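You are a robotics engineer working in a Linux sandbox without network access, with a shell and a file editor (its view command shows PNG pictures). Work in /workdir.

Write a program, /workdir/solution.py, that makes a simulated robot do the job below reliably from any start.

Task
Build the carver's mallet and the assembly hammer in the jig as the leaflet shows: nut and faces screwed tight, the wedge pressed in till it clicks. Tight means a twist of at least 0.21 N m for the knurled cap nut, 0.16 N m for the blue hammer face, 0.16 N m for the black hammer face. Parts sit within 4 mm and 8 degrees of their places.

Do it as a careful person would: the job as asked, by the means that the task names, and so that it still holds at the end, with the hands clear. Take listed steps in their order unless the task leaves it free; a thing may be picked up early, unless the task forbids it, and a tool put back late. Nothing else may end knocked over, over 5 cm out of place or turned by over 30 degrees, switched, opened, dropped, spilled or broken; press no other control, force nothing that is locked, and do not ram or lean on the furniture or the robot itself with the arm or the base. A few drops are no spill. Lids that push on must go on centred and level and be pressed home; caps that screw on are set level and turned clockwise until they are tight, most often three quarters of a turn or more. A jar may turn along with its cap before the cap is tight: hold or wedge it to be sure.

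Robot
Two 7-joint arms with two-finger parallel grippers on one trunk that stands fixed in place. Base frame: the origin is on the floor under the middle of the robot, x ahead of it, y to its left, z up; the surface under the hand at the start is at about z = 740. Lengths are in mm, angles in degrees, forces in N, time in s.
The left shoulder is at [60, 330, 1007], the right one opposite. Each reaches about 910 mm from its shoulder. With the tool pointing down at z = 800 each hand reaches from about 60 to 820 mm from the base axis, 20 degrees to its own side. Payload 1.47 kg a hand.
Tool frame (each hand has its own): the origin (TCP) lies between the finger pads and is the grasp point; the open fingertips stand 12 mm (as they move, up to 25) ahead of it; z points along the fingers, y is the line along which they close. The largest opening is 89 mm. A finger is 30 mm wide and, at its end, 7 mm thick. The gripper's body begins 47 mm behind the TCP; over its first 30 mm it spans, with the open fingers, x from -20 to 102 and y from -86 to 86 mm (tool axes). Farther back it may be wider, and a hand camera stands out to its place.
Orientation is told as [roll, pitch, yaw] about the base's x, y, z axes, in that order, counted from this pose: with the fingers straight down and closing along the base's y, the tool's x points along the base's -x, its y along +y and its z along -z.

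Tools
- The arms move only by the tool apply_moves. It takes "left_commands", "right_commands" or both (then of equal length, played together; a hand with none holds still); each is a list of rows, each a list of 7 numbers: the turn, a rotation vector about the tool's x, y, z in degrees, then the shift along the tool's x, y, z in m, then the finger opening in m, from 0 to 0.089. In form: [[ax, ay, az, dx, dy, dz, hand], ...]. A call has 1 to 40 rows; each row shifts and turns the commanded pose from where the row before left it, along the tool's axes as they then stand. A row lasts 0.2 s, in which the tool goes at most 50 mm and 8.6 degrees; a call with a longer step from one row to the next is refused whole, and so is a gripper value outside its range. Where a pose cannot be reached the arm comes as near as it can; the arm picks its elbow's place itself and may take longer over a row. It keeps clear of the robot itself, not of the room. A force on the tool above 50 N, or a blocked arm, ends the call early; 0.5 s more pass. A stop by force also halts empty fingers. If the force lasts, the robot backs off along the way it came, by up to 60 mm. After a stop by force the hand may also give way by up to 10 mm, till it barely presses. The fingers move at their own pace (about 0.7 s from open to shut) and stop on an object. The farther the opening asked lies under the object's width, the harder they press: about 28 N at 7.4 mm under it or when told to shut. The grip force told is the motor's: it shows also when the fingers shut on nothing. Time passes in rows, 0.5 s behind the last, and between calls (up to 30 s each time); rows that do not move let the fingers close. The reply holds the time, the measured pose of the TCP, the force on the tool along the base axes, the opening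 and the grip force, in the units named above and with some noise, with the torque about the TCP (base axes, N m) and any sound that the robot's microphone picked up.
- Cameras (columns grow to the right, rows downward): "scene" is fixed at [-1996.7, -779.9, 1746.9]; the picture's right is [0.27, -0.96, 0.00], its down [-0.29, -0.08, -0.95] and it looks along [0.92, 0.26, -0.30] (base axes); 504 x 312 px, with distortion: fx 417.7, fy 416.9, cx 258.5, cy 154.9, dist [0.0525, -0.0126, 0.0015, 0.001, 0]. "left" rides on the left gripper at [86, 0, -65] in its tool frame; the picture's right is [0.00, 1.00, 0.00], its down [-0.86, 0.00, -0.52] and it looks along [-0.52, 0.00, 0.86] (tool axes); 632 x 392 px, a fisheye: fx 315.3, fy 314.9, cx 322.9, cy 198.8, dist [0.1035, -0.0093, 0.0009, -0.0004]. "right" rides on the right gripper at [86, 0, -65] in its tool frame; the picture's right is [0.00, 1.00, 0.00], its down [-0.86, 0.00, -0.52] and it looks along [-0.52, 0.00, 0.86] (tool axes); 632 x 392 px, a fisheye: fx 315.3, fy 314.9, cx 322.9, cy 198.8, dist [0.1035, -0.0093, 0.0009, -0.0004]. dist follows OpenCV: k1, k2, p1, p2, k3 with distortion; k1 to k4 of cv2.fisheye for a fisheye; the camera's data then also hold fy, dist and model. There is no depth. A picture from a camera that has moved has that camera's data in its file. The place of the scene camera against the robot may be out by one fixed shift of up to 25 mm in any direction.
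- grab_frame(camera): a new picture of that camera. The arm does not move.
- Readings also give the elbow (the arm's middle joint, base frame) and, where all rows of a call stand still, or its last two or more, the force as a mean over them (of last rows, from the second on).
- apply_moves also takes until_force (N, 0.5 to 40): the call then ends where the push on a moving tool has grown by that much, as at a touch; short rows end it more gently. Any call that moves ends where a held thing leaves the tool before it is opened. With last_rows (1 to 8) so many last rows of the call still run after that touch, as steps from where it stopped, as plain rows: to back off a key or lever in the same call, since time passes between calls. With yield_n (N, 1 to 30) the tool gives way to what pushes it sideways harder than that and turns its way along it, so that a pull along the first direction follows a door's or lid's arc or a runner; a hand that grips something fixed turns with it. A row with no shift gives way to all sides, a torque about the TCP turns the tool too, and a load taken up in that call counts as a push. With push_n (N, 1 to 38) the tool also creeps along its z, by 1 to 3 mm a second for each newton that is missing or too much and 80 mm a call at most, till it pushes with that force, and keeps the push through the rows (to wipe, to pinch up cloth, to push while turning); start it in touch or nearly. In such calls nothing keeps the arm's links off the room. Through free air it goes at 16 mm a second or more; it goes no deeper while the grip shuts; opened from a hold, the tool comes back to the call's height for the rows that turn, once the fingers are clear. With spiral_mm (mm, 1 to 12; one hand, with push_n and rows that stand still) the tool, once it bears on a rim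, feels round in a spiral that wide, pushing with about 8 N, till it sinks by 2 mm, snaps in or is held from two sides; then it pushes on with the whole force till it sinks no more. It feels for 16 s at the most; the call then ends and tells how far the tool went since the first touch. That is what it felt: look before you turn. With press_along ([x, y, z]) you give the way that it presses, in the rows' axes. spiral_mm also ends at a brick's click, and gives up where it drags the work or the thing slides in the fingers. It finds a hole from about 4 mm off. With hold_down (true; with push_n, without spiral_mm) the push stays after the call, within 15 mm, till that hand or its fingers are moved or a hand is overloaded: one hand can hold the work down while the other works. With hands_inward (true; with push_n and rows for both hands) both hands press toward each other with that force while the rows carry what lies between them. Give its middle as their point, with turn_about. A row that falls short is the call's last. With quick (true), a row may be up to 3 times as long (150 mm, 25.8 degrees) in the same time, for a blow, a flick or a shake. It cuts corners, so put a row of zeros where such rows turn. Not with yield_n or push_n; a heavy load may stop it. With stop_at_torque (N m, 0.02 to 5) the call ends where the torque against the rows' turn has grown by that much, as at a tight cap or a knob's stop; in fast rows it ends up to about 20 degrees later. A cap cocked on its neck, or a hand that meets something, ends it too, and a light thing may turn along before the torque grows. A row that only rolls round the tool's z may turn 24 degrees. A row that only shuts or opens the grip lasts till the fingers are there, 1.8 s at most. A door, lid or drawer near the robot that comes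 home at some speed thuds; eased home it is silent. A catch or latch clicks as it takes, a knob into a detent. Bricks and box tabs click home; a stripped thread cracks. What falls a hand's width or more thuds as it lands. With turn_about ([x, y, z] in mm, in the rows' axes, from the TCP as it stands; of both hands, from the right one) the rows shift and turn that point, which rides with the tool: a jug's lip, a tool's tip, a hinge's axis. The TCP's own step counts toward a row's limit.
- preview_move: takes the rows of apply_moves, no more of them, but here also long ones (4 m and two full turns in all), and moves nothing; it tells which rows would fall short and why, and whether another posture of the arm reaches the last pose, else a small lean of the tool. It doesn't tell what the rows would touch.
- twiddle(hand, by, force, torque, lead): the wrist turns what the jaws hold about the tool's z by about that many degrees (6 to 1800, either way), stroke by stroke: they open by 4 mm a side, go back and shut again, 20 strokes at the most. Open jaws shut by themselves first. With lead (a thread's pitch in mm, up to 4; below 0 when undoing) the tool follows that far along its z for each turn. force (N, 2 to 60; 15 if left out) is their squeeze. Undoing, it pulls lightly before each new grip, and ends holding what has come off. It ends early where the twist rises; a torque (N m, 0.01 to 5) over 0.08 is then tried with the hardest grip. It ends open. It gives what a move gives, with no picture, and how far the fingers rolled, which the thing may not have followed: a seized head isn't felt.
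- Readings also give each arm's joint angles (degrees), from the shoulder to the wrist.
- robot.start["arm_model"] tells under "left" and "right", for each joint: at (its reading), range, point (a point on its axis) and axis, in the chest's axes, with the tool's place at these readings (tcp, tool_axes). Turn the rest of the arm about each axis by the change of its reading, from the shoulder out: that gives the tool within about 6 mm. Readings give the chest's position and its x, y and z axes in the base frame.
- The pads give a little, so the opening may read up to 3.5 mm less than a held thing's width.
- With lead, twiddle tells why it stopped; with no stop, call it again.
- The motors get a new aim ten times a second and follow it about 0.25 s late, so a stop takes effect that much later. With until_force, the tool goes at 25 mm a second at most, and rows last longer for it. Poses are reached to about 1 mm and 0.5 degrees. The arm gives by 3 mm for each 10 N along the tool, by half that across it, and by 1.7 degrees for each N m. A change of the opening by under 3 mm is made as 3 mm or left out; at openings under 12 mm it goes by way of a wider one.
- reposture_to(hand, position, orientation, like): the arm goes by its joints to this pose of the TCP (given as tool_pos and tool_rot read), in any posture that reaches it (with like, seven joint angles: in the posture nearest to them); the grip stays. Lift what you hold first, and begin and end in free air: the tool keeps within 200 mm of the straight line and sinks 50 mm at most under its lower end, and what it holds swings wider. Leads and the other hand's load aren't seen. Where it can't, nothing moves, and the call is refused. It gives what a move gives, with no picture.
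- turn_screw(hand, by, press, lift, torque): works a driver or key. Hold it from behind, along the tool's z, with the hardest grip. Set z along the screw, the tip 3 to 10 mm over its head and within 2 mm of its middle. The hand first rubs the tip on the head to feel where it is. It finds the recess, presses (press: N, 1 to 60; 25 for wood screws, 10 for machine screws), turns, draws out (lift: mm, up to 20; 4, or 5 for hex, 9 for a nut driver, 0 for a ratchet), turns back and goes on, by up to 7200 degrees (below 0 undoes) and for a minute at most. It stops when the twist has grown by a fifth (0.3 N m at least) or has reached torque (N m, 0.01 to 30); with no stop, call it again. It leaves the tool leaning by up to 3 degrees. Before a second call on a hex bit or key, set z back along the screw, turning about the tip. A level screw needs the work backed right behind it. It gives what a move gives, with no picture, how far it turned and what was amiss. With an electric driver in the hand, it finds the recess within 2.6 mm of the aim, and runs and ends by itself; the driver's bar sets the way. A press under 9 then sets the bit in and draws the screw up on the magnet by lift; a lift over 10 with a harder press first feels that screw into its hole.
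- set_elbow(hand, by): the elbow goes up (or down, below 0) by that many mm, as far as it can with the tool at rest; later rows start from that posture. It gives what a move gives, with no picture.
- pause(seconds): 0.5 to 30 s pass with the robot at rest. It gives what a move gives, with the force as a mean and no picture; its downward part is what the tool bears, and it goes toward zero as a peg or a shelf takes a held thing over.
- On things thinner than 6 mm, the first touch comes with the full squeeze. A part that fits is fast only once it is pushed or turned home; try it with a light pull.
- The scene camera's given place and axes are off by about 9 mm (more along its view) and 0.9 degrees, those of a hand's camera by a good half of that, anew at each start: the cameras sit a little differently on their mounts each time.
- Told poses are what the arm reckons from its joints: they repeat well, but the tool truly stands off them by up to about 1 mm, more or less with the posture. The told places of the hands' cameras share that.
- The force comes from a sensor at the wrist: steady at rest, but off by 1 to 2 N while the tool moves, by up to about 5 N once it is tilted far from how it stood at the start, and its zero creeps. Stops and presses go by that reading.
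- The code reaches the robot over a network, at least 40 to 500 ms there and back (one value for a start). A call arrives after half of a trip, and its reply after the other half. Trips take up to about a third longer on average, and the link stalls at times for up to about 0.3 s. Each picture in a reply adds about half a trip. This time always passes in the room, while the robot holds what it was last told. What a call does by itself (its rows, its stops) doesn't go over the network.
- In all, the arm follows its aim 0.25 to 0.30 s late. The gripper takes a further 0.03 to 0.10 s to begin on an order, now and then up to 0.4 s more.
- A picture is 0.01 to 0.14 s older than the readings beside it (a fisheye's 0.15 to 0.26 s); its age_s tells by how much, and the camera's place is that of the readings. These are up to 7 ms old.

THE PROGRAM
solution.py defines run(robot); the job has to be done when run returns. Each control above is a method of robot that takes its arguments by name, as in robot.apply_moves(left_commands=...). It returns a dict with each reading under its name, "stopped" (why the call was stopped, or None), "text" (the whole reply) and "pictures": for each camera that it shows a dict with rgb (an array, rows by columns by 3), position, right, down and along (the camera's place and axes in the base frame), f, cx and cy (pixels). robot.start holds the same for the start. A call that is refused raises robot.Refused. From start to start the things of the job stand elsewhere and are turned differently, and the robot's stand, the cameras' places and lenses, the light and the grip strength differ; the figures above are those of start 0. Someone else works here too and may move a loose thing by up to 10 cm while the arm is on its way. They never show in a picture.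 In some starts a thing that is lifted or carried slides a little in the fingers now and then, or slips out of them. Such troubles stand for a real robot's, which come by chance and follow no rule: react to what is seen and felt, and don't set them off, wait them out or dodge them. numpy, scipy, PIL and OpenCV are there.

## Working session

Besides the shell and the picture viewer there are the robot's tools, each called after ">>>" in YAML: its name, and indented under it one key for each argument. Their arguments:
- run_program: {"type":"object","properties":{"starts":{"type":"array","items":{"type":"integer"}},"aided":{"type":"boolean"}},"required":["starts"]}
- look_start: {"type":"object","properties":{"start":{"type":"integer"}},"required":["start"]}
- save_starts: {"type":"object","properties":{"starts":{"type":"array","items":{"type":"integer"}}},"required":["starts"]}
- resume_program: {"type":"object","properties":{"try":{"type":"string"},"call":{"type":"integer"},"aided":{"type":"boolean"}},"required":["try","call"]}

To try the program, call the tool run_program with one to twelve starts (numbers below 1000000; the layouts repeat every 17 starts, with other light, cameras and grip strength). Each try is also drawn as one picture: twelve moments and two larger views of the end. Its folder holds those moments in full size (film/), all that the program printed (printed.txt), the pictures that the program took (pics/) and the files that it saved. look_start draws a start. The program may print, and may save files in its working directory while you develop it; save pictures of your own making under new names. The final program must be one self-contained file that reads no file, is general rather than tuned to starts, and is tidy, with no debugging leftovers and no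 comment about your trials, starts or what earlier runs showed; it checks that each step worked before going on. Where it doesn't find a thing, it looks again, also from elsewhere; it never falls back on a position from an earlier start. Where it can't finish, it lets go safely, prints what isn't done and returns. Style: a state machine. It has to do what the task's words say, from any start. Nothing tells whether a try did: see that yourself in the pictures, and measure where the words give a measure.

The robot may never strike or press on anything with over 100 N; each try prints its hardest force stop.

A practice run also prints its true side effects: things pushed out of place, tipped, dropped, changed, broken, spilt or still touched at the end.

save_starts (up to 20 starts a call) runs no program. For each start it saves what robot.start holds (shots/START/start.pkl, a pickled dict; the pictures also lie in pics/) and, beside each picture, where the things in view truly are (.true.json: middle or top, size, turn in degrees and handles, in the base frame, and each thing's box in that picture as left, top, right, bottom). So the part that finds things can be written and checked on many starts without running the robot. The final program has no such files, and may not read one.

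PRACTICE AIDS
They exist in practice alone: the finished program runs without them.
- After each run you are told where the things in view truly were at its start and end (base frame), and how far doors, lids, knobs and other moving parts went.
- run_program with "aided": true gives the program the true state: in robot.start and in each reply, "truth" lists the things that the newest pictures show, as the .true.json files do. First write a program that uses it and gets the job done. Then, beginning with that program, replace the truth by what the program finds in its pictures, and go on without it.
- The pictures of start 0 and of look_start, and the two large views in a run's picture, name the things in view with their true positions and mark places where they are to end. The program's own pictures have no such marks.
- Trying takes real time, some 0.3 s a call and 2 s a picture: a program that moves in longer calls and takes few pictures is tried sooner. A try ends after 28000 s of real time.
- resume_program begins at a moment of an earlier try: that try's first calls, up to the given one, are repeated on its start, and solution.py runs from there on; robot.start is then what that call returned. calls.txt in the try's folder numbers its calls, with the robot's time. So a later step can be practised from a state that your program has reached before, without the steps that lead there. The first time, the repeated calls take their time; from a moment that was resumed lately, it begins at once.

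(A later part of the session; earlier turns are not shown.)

```bash
cd /workdir && wc -l src/*.py && cat mk.py dev.py
```

```text
  101 src/00_base.py
  125 src/10_shape.py
  137 src/15_parts.py
  181 src/20_view.py
  100 src/30_kin.py
   72 src/40_room.py
  216 src/50_arm.py
  155 src/60_things.py
  153 src/65_find.py
  193 src/70_bench.py
  331 src/80_job.py
 1764 total
# mk.py [--stop part] [--resume rundir call] [--with extra.py]  -> dev build of solution.py
import sys,glob,pickle,base64,zlib
a=sys.argv[1:];stop=a[a.index('--stop')+1] if '--stop' in a else None;res=None;c0=0
if '--resume' in a:
    i=a.index('--resume');first,states,_=pickle.load(open(f'runs/{a[i+1]}/dump.pkl','rb'));c0=int(a[i+2])
    first.pop('truth',None);res=base64.b64encode(zlib.compress(pickle.dumps((first,states[c0])))).decode()
s=''.join(open(f).read() for f in sorted(glob.glob('src/*.py')))+open('dev.py').read()+f'STOP={stop!r}\nCALL0={c0}\nRESUME={res!r}\n'
if '--with' in a:s+=open(a[a.index('--with')+1]).read()
compile(s,'solution.py','exec');open('solution.py','w').write(s)


# ---- development harness
import pickle, base64, time, traceback, zlib
np.set_printoptions(precision=2, suppress=True, linewidth=200)
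LOGF = None; CALLS = [0]; VIEWS = []; STATES = {}; JOB = []
def note(*a):
    if LOGF: print('   #', *[round(float(x), 3) if isinstance(x, (float, np.floating)) else x for x in a], file=LOGF, flush=True)
def all_things(b): return (b.jig, b.leaflet, b.block, *b.parts)
def flat(r): return r and {**vars(r), 'grip': vars(r.grip), 'helper': flat(r.helper)}
def unflat(d): return d and Reach(**{**d, 'grip': Grip(**d['grip']), 'helper': unflat(d['helper'])})
def snap(job):
    b = job.bench
    return dict(poses={t.name: t.pose for t in all_things(b)}, done=[p.name for p in b.done], rests=[p for s, p in b.rests], bare=b.bare.astype(np.float16), table=b.table,
                arms=[(a.camera.correction, a.offset, a.asked, a.load and a.load.name, a.load_pose) for a in job.arms],
                errand=job.errand and (job.errand.part.name, job.errand.arm.hand, None, flat(job.errand.fetch), flat(job.errand.bring), job.errand.to_seat))
def restore(job, s):
    b = job.bench; by = {t.name: t for t in all_things(b)}
    for k, p in s['poses'].items(): by[k].pose = p
    b.done = [by[k] for k in s['done']]; b.rests = [(rest_shape(), p) for p in s['rests']]; b.bare = s['bare'].astype(float); b.table = s['table']
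    if len(b.bare): b.bare[:, 2] = b.table
    for a, (c, o, k, l, lp) in zip(job.arms, s['arms']): a.camera.correction, a.offset, a.asked, a.load, a.load_pose = c, o, k, by.get(l), lp
    if s.get('errand') and s.get('state') != 'choose':
        p, h, g, f, br, ts = s['errand']; job.errand = Errand(by[p], job.arms[HANDS.index(h)], unflat(f), unflat(br), ts)
class Spy:
    def __init__(s, robot): s.robot = robot; s.start = robot.start; s.Refused = robot.Refused; s.last = robot.start
    def __getattr__(s, name):
        def f(**k):
            CALLS[0] += 1
            try: r = getattr(s.robot, name)(**k)
            except s.Refused as e: CALLS[0] -= 1; print(CALLS[0], name, 'REFUSED', e, np.round(k.get('like', 0)), file=LOGF, flush=True); raise
            h = k.get('hand') or k.get('camera') or next((x for x in HANDS if x + '_commands' in k), None) or s.__dict__.get('h', 'left'); s.h = h
            if name == 'grab_frame':
                a = JOB[0].arms[HANDS.index(h)]
                VIEWS.append(dict(call=CALLS[0], hand=h, rgb=r['pictures'][h]['rgb'], tool=a.pose, opening=a.opening, truth=r.get('truth'), state=snap(JOB[0]), tag=s.__dict__.get('tag')))
                print(CALLS[0], 'pic', h, 'view', len(VIEWS) - 1, file=LOGF, flush=True); return r
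            known = tuple(x + ':' for x in r)
            extra = [l for l in r['text'].split('\n') if not l.startswith(('time', 'left_', 'right_', 'chest', 'left joints', 'right joints'))]
            if name == 'preview_move': print(CALLS[0], 'preview', r['text'][:400].replace('\n', ' '), file=LOGF, flush=True); return r
            if name == 'reposture_to' or len(k.get(h + '_commands', '')) > 3: extra.insert(0, 'q %s' % np.round(r[h + '_joint angles']).astype(int))
            rows = k.get(h + '_commands')
            print(CALLS[0], r['time'], name[:5], h[0], len(rows) if rows else '', {a: b for a, b in k.items() if 'comm' not in a and a not in ('hand', 'position', 'orientation', 'like', 'seconds', 'turn_about', 'press_along')} or '',
                  r[h + '_tool_pos'], 'F', r[h + '_contact_force'], 'M', r[h + '_moment'], 'o', r[h + '_opening'], r[h + '_grasp_force'], ' '.join(extra)[:400], file=LOGF, flush=True)
            return r
        return f
def run(robot):
    global LOGF
    LOGF = open('log.txt', 'w'); spy = Spy(robot)
    if RESUME:
        start, state = pickle.loads(zlib.decompress(base64.b64decode(RESUME)))
        for p in start['pictures'].values(): p['rgb'] = np.zeros((392, 632, 3), np.uint8)
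        spy.start = start
    first = {**spy.start, 'pictures': {h: {k: v for k, v in spy.start['pictures'][h].items() if k != 'rgb'} for h in HANDS}}
    job = Job(spy); JOB[:] = [job]
    def traced(name, f):
        def g():
            e = job.errand; spy.tag = (name, e and e.part.name)
            print('==', name, '' if name in ('choose', 'survey') or not e else '%s %s tilt %.0f' % (e.part.name, e.arm.hand, angle_between(e.fetch.grip.pose[:3, 2], -Z)), 'after call', CALLS[0], 'cpu %.0f' % time.process_time(), file=LOGF, flush=True)
            STATES.setdefault(CALLS[0], {**snap(job), 'state': name})
            if name == 'choose':
                if STOP and STOP in [p.name for p in job.bench.done]: return None
            try: return f()
            except Setback as s: note('SETBACK', s); raise
        return g
    src = list(vars(Job))
    for name in src[src.index('survey'):]:
        if callable(getattr(job, name)) and not name.startswith('_') and getattr(Job, name).__code__.co_argcount == 1 and name not in ('check_hold',): setattr(job, name, traced(name, getattr(job, name)))
    if RESUME:
        restore(job, state); job.arms[0].link.reply = robot.start; job.survey = getattr(job, state.get('state', 'choose')); CALLS[0] = CALL0
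    try: job.run()
    except Exception: traceback.print_exc(file=LOGF); print('EXC', traceback.format_exc()[-200:])
    finally: LOGF.flush(); pickle.dump((first, STATES, VIEWS), open('dump.pkl', 'wb'))
```

```bash
cd /workdir && cat src/00_base.py src/10_shape.py src/15_parts.py src/20_view.py
```

```text
"""Builds the carver's mallet and the assembly hammer in their jig.

Lengths are mm, angles degrees, forces N. A pose is a 4 x 4 matrix.
"""
import itertools
import re
from collections import Counter
from dataclasses import dataclass, replace
from functools import cache, cached_property

import cv2
import numpy as np
from scipy.sparse.csgraph import shortest_path
from scipy.spatial.distance import cdist
from scipy.spatial.transform import Rotation

HANDS = ("left", "right")
X, Y, Z = np.eye(3)
CORNERS = np.array(list(itertools.product((-1, 1), repeat=3)))


# ---------------------------------------------------------------- geometry

def shift(x=0.0, y=0.0, z=0.0):
    pose = np.eye(4)
    pose[:3, 3] = x, y, z
    return pose


def turn(axis, angle=1.0):
    pose = np.eye(4)
    pose[:3, :3] = cv2.Rodrigues(np.radians(angle) * np.asarray(axis, float))[0]
    return pose


def nudge(step):
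    """The pose of three shifts and a rotation vector."""
    pose = turn(step[3:6])
    pose[:3, 3] = step[:3]
    return pose


def rotvec(pose):
    return Rotation.from_matrix(pose[:3, :3]).as_rotvec(degrees=True)


def inverse(pose):
    out = np.eye(4)
    out[:3, :3] = pose[:3, :3].T
    out[:3, 3] = -pose[:3, 3] @ pose[:3, :3]
    return out


def carry(pose, points):
    return np.asarray(points) @ pose[:3, :3].T + pose[:3, 3]


def place(pose):
    return pose[:3, 3].copy()


def moved(pose, offset):
    return shift(*offset) @ pose


def length(vectors):
    return np.linalg.norm(vectors, axis=-1)


def unit(vectors):
    return vectors / np.maximum(length(vectors), 1e-9)[..., None]


def dot(a, b):
    return np.sum(a * b, axis=-1)


def heading(vector):
    return np.degrees(np.arctan2(vector[1], vector[0]))


def angle_between(a, b):
    return np.degrees(np.arccos(np.clip(dot(unit(a), unit(b)), -1, 1)))


def blend(a, b, share):
    """The pose that lies this share of the straight way from a to b."""
    pose = a @ turn(rotvec(inverse(a) @ b), share)
    pose[:3, 3] += share * (place(b) - place(a))
    return pose


POINTING_DOWN = turn(Y, 180)


def read_pose(reply, hand):
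    pose = shift(*reply[hand + "_tool_pos"])
    pose[:3, :3] = Rotation.from_euler("xyz", reply[hand + "_tool_rot"], degrees=True).as_matrix()
    return pose @ POINTING_DOWN


# ------------------------------------------------------------------ shapes

def oval(a, b, power, count):
    """Points and outward normals round a superellipse."""
    phi = np.arange(count) * 2 * np.pi / count
    way = np.stack([np.cos(phi), np.sin(phi)], axis=1)
    way /= (np.sum(abs(way) ** power, axis=1) ** (1 / power))[:, None]
    normal = unit(np.sign(way) * abs(way) ** (power - 1) / (a, b))
    return np.c_[way * (a, b), np.zeros(count)], np.c_[normal, np.zeros(count)]


class Shape:
    """A rigid thing: the edges that a camera sees of it and the room that it fills."""

    RAY_STEPS = np.r_[1.5:12:1.5, 12:60:3, 60:140:5]

    def __init__(self, spacing=2.0):
        self.spacing = spacing
        self.edges = np.zeros((0, 13))
        self.skins = []
        self.solids = []
        self.hollows = []
        self.bulk = []

    def add_edge(self, points, tangents, normal_a, normal_b, rounding=0.0):
        columns = np.broadcast_arrays(points, tangents, normal_a, normal_b)
        self.edges = np.r_[self.edges, np.c_[np.hstack(columns), np.full(len(points), rounding)]]

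    def add_line(self, start, end, normal_a=Z, normal_b=Z, rounding=0.0):
        start, way = np.asarray(start, float), np.subtract(end, start)
        count = max(2, int(length(way) / self.spacing))
        shares = (np.arange(count)[:, None] + 0.8) / (count + 0.6)
        self.add_edge(start + shares * way, unit(way), normal_a, normal_b, rounding)

    def add_rim(self, centre, a, b, facing, side, power=2, rounding=0.0):
        """An oval edge. Facing: 1 up, -1 down, 0 painted on a wall. Side: 1 outer, -1 bore, 0 painted on a face."""
        points, out = oval(a, b, power, max(16, int(np.pi * (a + b) / self.spacing)))
        flat, wall = facing * Z, side * out
        self.add_edge(points + centre, np.cross(Z, out), flat if facing else wall, wall if side else flat, rounding)

    def add_loft(self, sections, power=2, pose=np.eye(4), hollow=False):
        """A body through oval sections (z, half width in x, half width in y)."""
        z, a, b = np.array(sections, float).T
        back = inverse(pose)

        def depth(points):
            p = carry(back, points)
            half_x, half_y = np.interp(p[..., 2], z, a), np.interp(p[..., 2], z, b)
            x, y = abs(p[..., 0]) + 1e-6, abs(p[..., 1]) + 1e-6
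            share = ((x / half_x) ** power + (y / half_y) ** power) ** (1 / power)
            return np.minimum(np.hypot(x, y) * (1 / share - 1), np.minimum(p[..., 2] - z[0], z[-1] - p[..., 2]))

        (self.hollows if hollow else self.solids).append(depth)
        if not hollow:
            half = max(a), max(b), (z[-1] - z[0]) / 2
            self.bulk.append((pose @ shift(z=z[0] + half[2]), half, min(half[:2])))
            levels = np.linspace(z[0] + 1, z[-1] - 1, max(2, int((z[-1] - z[0]) / self.spacing)))
            grid = np.array([oval(np.interp(h, z, a), np.interp(h, z, b), power, 48)[0] + h * Z for h in levels])
            grid = carry(pose, grid)
            around = np.roll(grid, -1, axis=1) - np.roll(grid, 1, axis=1)
            self.skins.append((grid, unit(np.cross(around, np.gradient(grid, axis=0)))))

    def add_turned(self, profile, pose=np.eye(4), hollow=False):
        self.add_loft([(z, radius, radius) for z, radius in profile], 2, pose, hollow)

    def add_box(self, low, high, rounding=0.0, edges=True):
        middle, half = np.add(low, high) / 2, np.subtract(high, low) / 2
        self.solids.append(lambda points: np.min(half - abs(points - middle), axis=-1))
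        self.bulk.append((shift(*middle), half, 0.0))
        if edges:
            for (along, u, v), s, t in itertools.product(((X, Y, Z), (Y, Z, X), (Z, X, Y)), (-1, 1), (-1, 1)):
                centre = middle + (s * u + t * v) * half
                self.add_line(centre - along * half, centre + along * half, s * u, t * v, rounding)

    def depth(self, points):
        """About how far the points lie inside the thing; below zero outside."""
        inside = np.max([solid(points) for solid in self.solids], axis=0)
        for hollow in self.hollows:
            inside = np.minimum(inside, -hollow(points))
        return inside

    def hides(self, points, eye, margin):
        rays = points[:, None] + unit(eye - points)[:, None] * self.RAY_STEPS[:, None]
        return np.max(self.depth(rays), axis=1) > -margin

    def corners(self):
        return np.concatenate([carry(centre, CORNERS * half) for centre, half, _ in self.bulk])

    def screens(self, points, eye):
        """Which of the points, however far off, lie behind the thing."""
        corners, rays = self.corners(), points - eye + 1e-9
        crossings = np.sort([(corners.min(axis=0) - 1 - eye) / rays, (corners.max(axis=0) + 1 - eye) / rays], axis=0)
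        enter = np.maximum(crossings[0].max(axis=1), 0)
        leave = np.minimum(crossings[1].min(axis=1), 1 - 2 / length(rays))
        behind = enter < leave
        samples = eye + rays[behind] * np.linspace(enter[behind], leave[behind], 24)[..., None]
        behind[behind] = np.max(self.depth(samples), axis=0) > -0.5
        return behind

    def outline(self, eye):
        """Points, tangents and weights of the edges that are seen from there."""
        points, tangents, normal_a, normal_b, rounding = np.hsplit(self.edges, [3, 6, 9, 12])
        sight = unit(eye - points)
        front_a, front_b = dot(normal_a, sight), dot(normal_b, sight)
        painted = dot(normal_a, normal_b) > 0.99
        crease = (front_a > 0) & (front_b > 0)
        corner = normal_a + normal_b
        grazing = unit(np.cross(tangents, sight))
        grazing *= np.sign(dot(grazing, corner))[:, None]
        points = points + rounding * (np.where(crease[:, None], unit(corner), grazing) - corner)
        seen = np.maximum(front_a, front_b) > np.where(painted, 0.25, 0.0)
        found = [(points[seen], tangents[seen], np.where(crease & ~painted, 0.3, 1.0)[seen])]
        for grid, normals in self.skins:
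            front = dot(normals, eye - grid)
            i, j = np.nonzero(front * np.roll(front, -1, axis=1) < 0)
            k = (j + 1) % grid.shape[1]
            share = (front[i, j] / (front[i, j] - front[i, k]))[:, None]
            limb = grid[i, j] * (1 - share) + grid[i, k] * share
            normal = normals[i, j] * (1 - share) + normals[i, k] * share
            found.append((limb, unit(np.cross(normal, eye - limb)), np.ones(len(limb))))
        points, tangents, weights = (np.concatenate(column) for column in zip(*found))
        seen = ~self.hides(points, eye, -0.35 - 1.5 * np.clip(self.depth(points), 0, 1.2))
        return points[seen], tangents[seen], weights[seen]


# ------------------------------------------------------------------- parts
# A part's z is its axis in the assembly and starts at the side that goes on first.
# Oval parts are wide along y. The jig's x points away from the robot.

PLATE_TOP, SOCKET_TOP = 10.3, 52.3
MALLET_SOCKET, HAMMER_SOCKET = (50.0, 70.3), (-45.8, -70.2)
MALLET_SHOULDER, SPINDLE_END, MALLET_END = 118.0, 222.0, 235.0
HAMMER_SHOULDER, HAMMER_END = 180.5, 237.0
HEAD_AXIS, HEAD_END, STUD_END = 22.0, 45.0, 54.0
BLADE = 19.0


def jig_shape():
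    shape = Shape(3.0)
    shape.add_box((-100.3, -115.3, 0), (100.3, 115.3, PLATE_TOP), 0.3)
    shape.edges = shape.edges[shape.edges[:, 2] > PLATE_TOP - 0.01]
    for x, y in itertools.product((-91.7, 91.7), (-106.6, 106.6)):
        shape.add_rim((x, y, PLATE_TOP + 0.3), 4.2, 4.2, 1, 0)
    card = PLATE_TOP + 0.8
    for x in (-80.5, -20.0):
        shape.add_line((x, 101.4, card), (x, -29.2, card))
    for y in (101.4, 60.5, 42.6, 32.2, 14.4, 4.2, -29.2):
        shape.add_line((-73, y, card), (-27, y, card))
    for (x, y), a, b, power in ((MALLET_SOCKET, 16.7, 16.7, 2), (HAMMER_SOCKET, 12.3, 16.8, 2.9)):
        shape.add_turned([(PLATE_TOP, 31.6), (SOCKET_TOP, 31.6)], shift(x, y))
        shape.add_loft([(PLATE_TOP, a, b), (SOCKET_TOP + 5, a, b)], power, shift(x, y), hollow=True)
        shape.add_rim((x, y, SOCKET_TOP), 31.6, 31.6, 1, 1)
        shape.add_rim((x, y, SOCKET_TOP), a, b, 1, 0, power)
    return shape


def mallet_handle_shape():
    shape = Shape(2.5)
    shape.add_turned([(0, 13.5), (3, 15.9), (40, 16.1), (60, 15.6), (85, 13.5), (102, 13.3), (115, 15.9),
                      (MALLET_SHOULDER, 15.9)])
    shape.add_turned([(MALLET_SHOULDER, 9), (217.6, 9), (SPINDLE_END, 4.5)])
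    shape.add_turned([(SPINDLE_END, 3.3), (MALLET_END, 3.3)])
    shape.add_rim(0 * Z, 15.9, 15.9, -1, 1, rounding=4.0)
    shape.add_rim(MALLET_SHOULDER * Z, 15.9, 15.9, 1, 1)
    shape.add_rim(217.6 * Z, 9, 9, 1, 1)
    shape.add_rim(MALLET_END * Z, 3.3, 3.3, 1, 1)
    return shape


def hammer_handle_shape():
    shape = Shape(2.5)
    shape.add_loft([(0, 11.7, 16.1), (45, 11.7, 16.1), (90, 10.2, 14.5), (130, 9.3, 12), (155, 9.3, 12.2),
                    (175, 11.7, 15.6), (HAMMER_SHOULDER, 11.7, 15.6)], 2.8)
    shape.add_loft([(HAMMER_SHOULDER, 8.6, 11.9), (HAMMER_END, 8.6, 11.9)], 2.8)
    shape.add_rim(0 * Z, 11.7, 16.1, -1, 1, 2.8, 3.4)
    shape.add_rim(HAMMER_SHOULDER * Z, 11.7, 15.6, 1, 1, 2.8)
    shape.add_rim(HAMMER_END * Z, 8.6, 11.9, 1, 1, 2.8, 2.5)
    return shape


def ring_shape(height, top, bottom, bore=(9.6, 9.6), power=2, rounding=0.0):
    shape = Shape(1.8)
    shape.add_loft([(0, *bottom), (height, *top)], power)
    shape.add_loft([(-5, *bore), (height + 5, *bore)], power, hollow=True)
    for z, facing, outer in ((0, -1, bottom), (height, 1, top)):
        shape.add_rim(z * Z, *outer, facing, 1, power, rounding)
        shape.add_rim(z * Z, *bore, facing, -1, power, rounding)
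    return shape


def nut_shape():
    shape = Shape(1.5)
    shape.add_turned([(0, 15.8), (13.4, 15.8), (16.2, 14), (18.4, 8), (19.8, 1)])
    shape.add_rim(0 * Z, 15.8, 15.8, -1, 1)
    shape.add_rim(13.4 * Z, 15.8, 15.8, 1, 0)
    return shape


def face_shape():
    shape = Shape()
    shape.add_turned([(0, 22.9), (21.5, 22.9), (24, 20.5)])
    shape.add_rim(0 * Z, 22.9, 22.9, -1, 1, rounding=0.6)
    shape.add_rim(24 * Z, 22.9, 22.9, 1, 1, rounding=4.0)
    return shape


def wedge_shape():
    shape = Shape(1.2)
    shape.add_box((-6.9, -15.9, BLADE), (6.9, 15.9, 33), 1.4)
    shape.add_box((-0.5, -9.6, 0), (0.5, 9.6, BLADE + 4))
    return shape


def head_shape():
    shape = Shape()
    barrel = [(-HEAD_END, 22.8), (-22, 25), (0, 25.3), (22, 25), (HEAD_END, 22.8)]
    for end in (-1, 1):
        shape.add_rim(end * HEAD_END * Z, 22.8, 22.8, end, 1, rounding=3.0)
        shape.add_rim(end * STUD_END * Z, 3.1, 3.1, end, 1)
        shape.add_rim(end * 32.9 * Z, 23.8, 23.8, 0, 1)
        shape.add_rim(end * 40.2 * Z, 23.2, 23.2, 0, 1)
    lying = shift(z=HEAD_AXIS) @ turn(X, 90)
    shape.edges[:, :12] = (shape.edges[:, :12].reshape(-1, 4, 3) @ lying[:3, :3].T).reshape(-1, 12)
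    shape.edges[:, 2] = np.clip(shape.edges[:, 2] + HEAD_AXIS, 0, 2 * HEAD_AXIS)
    shape.add_turned(barrel, lying)
    shape.add_turned([(-STUD_END, 3.1), (STUD_END, 3.1)], lying)
    shape.hollows.append(lambda points: abs(points[..., 2] - HEAD_AXIS) - HEAD_AXIS)
    skin = shape.skins[0][0]
    skin[..., 2] = np.clip(skin[..., 2], 0, 2 * HEAD_AXIS)
    for z, facing in ((0, -1), (2 * HEAD_AXIS, 1)):
        shape.add_rim(z * Z, 9.0, 12.4, facing, 0, 2.9)
    return shape


def block_shape():
    shape = Shape(3.0)
    shape.add_box((-25, -30, 0), (25, 30, 25), 0.5)
    for x in (-3, 3):
        shape.add_line((x, -30, 25), (x, 30, 25))
    return shape


def leaflet_shape():
    """A board that leans back over its prop, from the middle of its lower edge."""
    shape = Shape(8.0)
    leaning = shift(z=4.5) @ turn(Y, 30)
    shape.add_box((0, -212, 0), (60, 212, 3), edges=False)
    shape.bulk.append((leaning @ shift(50, 0, 152), np.array([50, 214, 154]), 0.0))
    for start, end in (((0, -212, 0), (0, 212, 0)), ((0, -212, 0), (0, -212, 280)), ((0, 212, 0), (0, 212, 280))):
        shape.add_line(carry(leaning, start), carry(leaning, end))
    return shape


def rest_shape():
    """The wooden rest under a handle, from the table under the handle's butt, along x."""
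    shape = Shape()
    shape.add_box((10, -27, 0), (205, 27, 10), edges=False)
    for start, end in ((18, 36), (173, 200)):
        shape.add_box((start, -26, 0), (end, 26, 28), edges=False)
    return shape


# ----------------------------------------------------------------- cameras

def fingertip(opening):
    """How far the fingertips stand ahead of the TCP: they swing on 55 mm links."""
    return np.sqrt(55.0 ** 2 - (opening / 2 - 8.9) ** 2) - 30.0


def finger_shape(opening):
    shape, tip = Shape(), fingertip(opening)
    for side in (-1, 1):
        for inner, outer, front, back in ((0, 8, 0, 25), (0, 16, 25, 45), (-6, 42, 45, 70)):
            near, far = sorted((side * (opening / 2 + inner), side * (opening / 2 + outer)))
            shape.add_box((-15.5, near, tip - back), (15.5, far, tip - front), edges=False)
    return shape


class Camera:
    """A hand's fisheye, with corrections to the mount and lens that the robot tells."""

    DOUBT = np.array([4, 4, 4, 0.6, 0.6, 0.6, 1.0, 1.0, 1.0])

    def __init__(self, picture, tool):
        told = shift(*picture["position"])
        axes = np.array([picture["right"], picture["down"], picture["along"]]).T
        told[:3, :3] = Rotation.from_matrix(axes).as_matrix()
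        self.told_mount = inverse(tool) @ told
        self.focal = np.array([picture["f"], picture["fy"]])
        self.centre = np.array([picture["cx"], picture["cy"]])
        self.distortion = np.r_[1.0, picture["dist"]][::-1]
        self.correction = np.zeros(len(self.DOUBT))

    @property
    def mount(self):
        return self.told_mount @ nudge(self.correction)

    def pixels(self, points):
        radius = np.hypot(points[..., 0], points[..., 1]) + 1e-9
        theta = np.arctan2(radius, points[..., 2])
        scale = theta * np.polyval(self.distortion, np.minimum(theta, 1.5) ** 2) / radius
        focal, centre = self.focal + self.correction[6], self.centre + self.correction[7:9]
        return points[..., :2] * scale[..., None] * focal + centre


def sample(image, pixels, outside=0):
    flat = pixels.reshape(len(pixels), -1, 2).astype(np.float32)
    values = cv2.remap(image, flat, None, cv2.INTER_LINEAR, borderValue=[outside] * 4)
    return values.reshape(pixels.shape[:-1] + image.shape[2:])


class View:
    """One picture of a hand's camera, taken at rest."""

    def __init__(self, camera, rgb, tool, opening):
        self.camera, self.tool = camera, tool
        self.rgb = cv2.GaussianBlur(np.asarray(rgb, np.float32), (0, 0), 0.7)
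        self.noise = 0.3 + np.median(length(np.diff(self.rgb, axis=1)))
        self.fingers = finger_shape(opening)

    @cached_property
    def tints(self):
        """Brightness, redness and blueness of each pixel, less those of the mat, the least red wide area."""
        red, green, blue = np.log(self.rgb + 12).transpose(2, 0, 1)
        tints = np.dstack([(red + green + blue) / 3, red - green, blue - green])
        some = tints[::3, ::3].reshape(-1, 3)
        return tints - np.median(some[abs(some[:, 1] - np.percentile(some[:, 1], 14)) < 0.05], axis=0)

    @property
    def pose(self):
        return self.tool @ self.camera.mount

    def pixels(self, points):
        return self.camera.pixels(carry(inverse(self.pose), points))

    def window(self, others):
        """A mask of the pixels that lie clear of the fingers and of the other (shape, pose)."""
        mask = np.zeros(self.rgb.shape[:2], np.uint8)
        mask[5:-5, 5:-5] = 1
        for shape, pose in [(self.fingers, self.tool), *others]:
            for centre, half, _ in shape.bulk:
                corners = self.pixels(carry(pose @ centre, CORNERS * np.add(half, 3)))
                cv2.fillConvexPoly(mask, cv2.convexHull(corners.astype(np.int32)), 0)
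        return mask

    def shows(self, points, others=()):
        """Which points lie in the picture, with neither the fingers nor the other (shape, pose) before them."""
        pixels, eye = self.pixels(points), place(self.pose)
        seen = np.all((pixels > 4) & (pixels < np.array(self.rgb.shape[1::-1]) - 5), axis=-1)
        for shape, pose in [(self.fingers, self.tool), *others]:
            back = inverse(pose)
            seen[seen] = ~shape.screens(carry(back, points[seen]), carry(back, eye))
        return seen

    def trace(self, shape, pose, others=()):
        """The visible outline of a shape: its points, their pixels, the normals there, and weights."""
        points, tangents, weights = shape.outline(place(inverse(pose) @ self.pose))
        seen = self.shows(carry(pose, points), others)
        points, tangents = points[seen], tangents[seen]
        pixels = self.pixels(carry(pose, points))
        way = unit(self.pixels(carry(pose, points + 0.1 * tangents)) - pixels)
        return points, pixels, way[:, ::-1] * (1, -1), weights[seen]

    def nearest_edges(self, pixels, normals, reach):
        """For each pixel the distance along its normal to the likeliest edge, and how clear that is."""
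        steps = np.arange(-np.ceil(reach) - 1.5, np.ceil(reach) + 1.6, 0.5)
        line = pixels[:, None] + steps[:, None] * normals[:, None]
        aside = (normals[:, ::-1] * (1, -1))[:, None]
        before, middle, after = (sample(self.rgb, line + k * aside) for k in (-1.3, 0, 1.3))
        colour = (before + middle + after) / 3
        slope = length(colour[:, 2:] - colour[:, :-2])
        askew = length(after - before)[:, 2:-2] / 2.6
        left, top, right, steps = slope[:, :-2], slope[:, 1:-1], slope[:, 2:], steps[2:-2]
        peak = (top >= left) & (top > right) & (top > 1.5 * askew)
        clear = peak * np.clip(top / self.noise - 1.0, 0, None)
        best = np.argmax(np.sqrt(clear) * np.exp(-(steps / reach) ** 2), axis=1)
        left, top, right, clear = (a[np.arange(len(best)), best] for a in (left, top, right, clear))
        offsets = steps[best] + 0.25 * (left - right) / np.minimum(left - 2 * top + right, -1e-6)
        return np.where(clear > 0, offsets, 0.0), clear / (clear + 1.0)


@dataclass
class Match:
    """Outline points of a shape and the picture's edges that they belong on."""
    view: View
    points: np.ndarray
    targets: np.ndarray
    normals: np.ndarray
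    weights: np.ndarray
    clear: np.ndarray

    def gaps(self, pose):
        return dot(self.view.pixels(carry(pose, self.points)) - self.targets, self.normals)

    def support(self, pose):
        return np.sum(self.weights * np.minimum(2 * self.clear, 1) * np.exp(-(self.gaps(pose) / 1.3) ** 2))


def match_outline(view, shape, pose, reach, others=()):
    points, pixels, normals, weights = view.trace(shape, pose, others)
    if len(points) < 8:
        return None
    offsets, clear = view.nearest_edges(pixels, normals, reach)
    return Match(view, points, pixels + offsets[:, None] * normals, normals, weights, clear)


def fit(views, shape, pose, doubt, reaches=(5, 3, 2), others=(), frame=None, cameras=(), settled=None):
    """Moves a shape, and corrects the given cameras, till its outline lies on the pictures' edges.

    Doubt: how far it may shift along and turn about the axes of the frame. Settled: matches known beforehand.
    Returns the pose and the share of the outline that the pictures bear out.
    """
    frame = shift(*place(pose)) if frame is None else frame
    start = inverse(frame) @ pose
    doubt = np.concatenate([doubt] + [camera.DOUBT for camera in cameras])
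    state = np.concatenate([np.zeros(6)] + [camera.correction for camera in cameras])
    free = np.flatnonzero(doubt)

    def adopt(values):
        for camera, correction in zip(cameras, values[6:].reshape(-1, len(Camera.DOUBT))):
            camera.correction = correction.copy()
        return frame @ nudge(values) @ start

    def gaps(values):
        trial = adopt(values)
        return np.concatenate([match.gaps(trial) for match in matches])

    for reach in reaches:
        matches = settled or list(filter(None, (match_outline(view, shape, pose, reach, others) for view in views)))
        if not matches:
            return pose, 0.0
        now = gaps(state)
        slopes = np.array([gaps(state + 0.01 * way) - now for way in np.eye(len(state))[free]]).T / 0.01
        trust, step = np.concatenate([match.weights * match.clear for match in matches]), np.zeros(len(free))
        for scale in (reach, reach / 2, reach / 3):
            weighted = slopes.T * trust / (1 + ((now + slopes @ step) / scale) ** 2)
            step = -np.linalg.solve(weighted @ slopes + np.diag(doubt[free] ** -2.0),
                                    weighted @ now + state[free] / doubt[free] ** 2)
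        state[free] += step
        pose = adopt(state)
    return pose, sum(match.support(pose) for match in matches) / sum(match.weights.sum() for match in matches)
```

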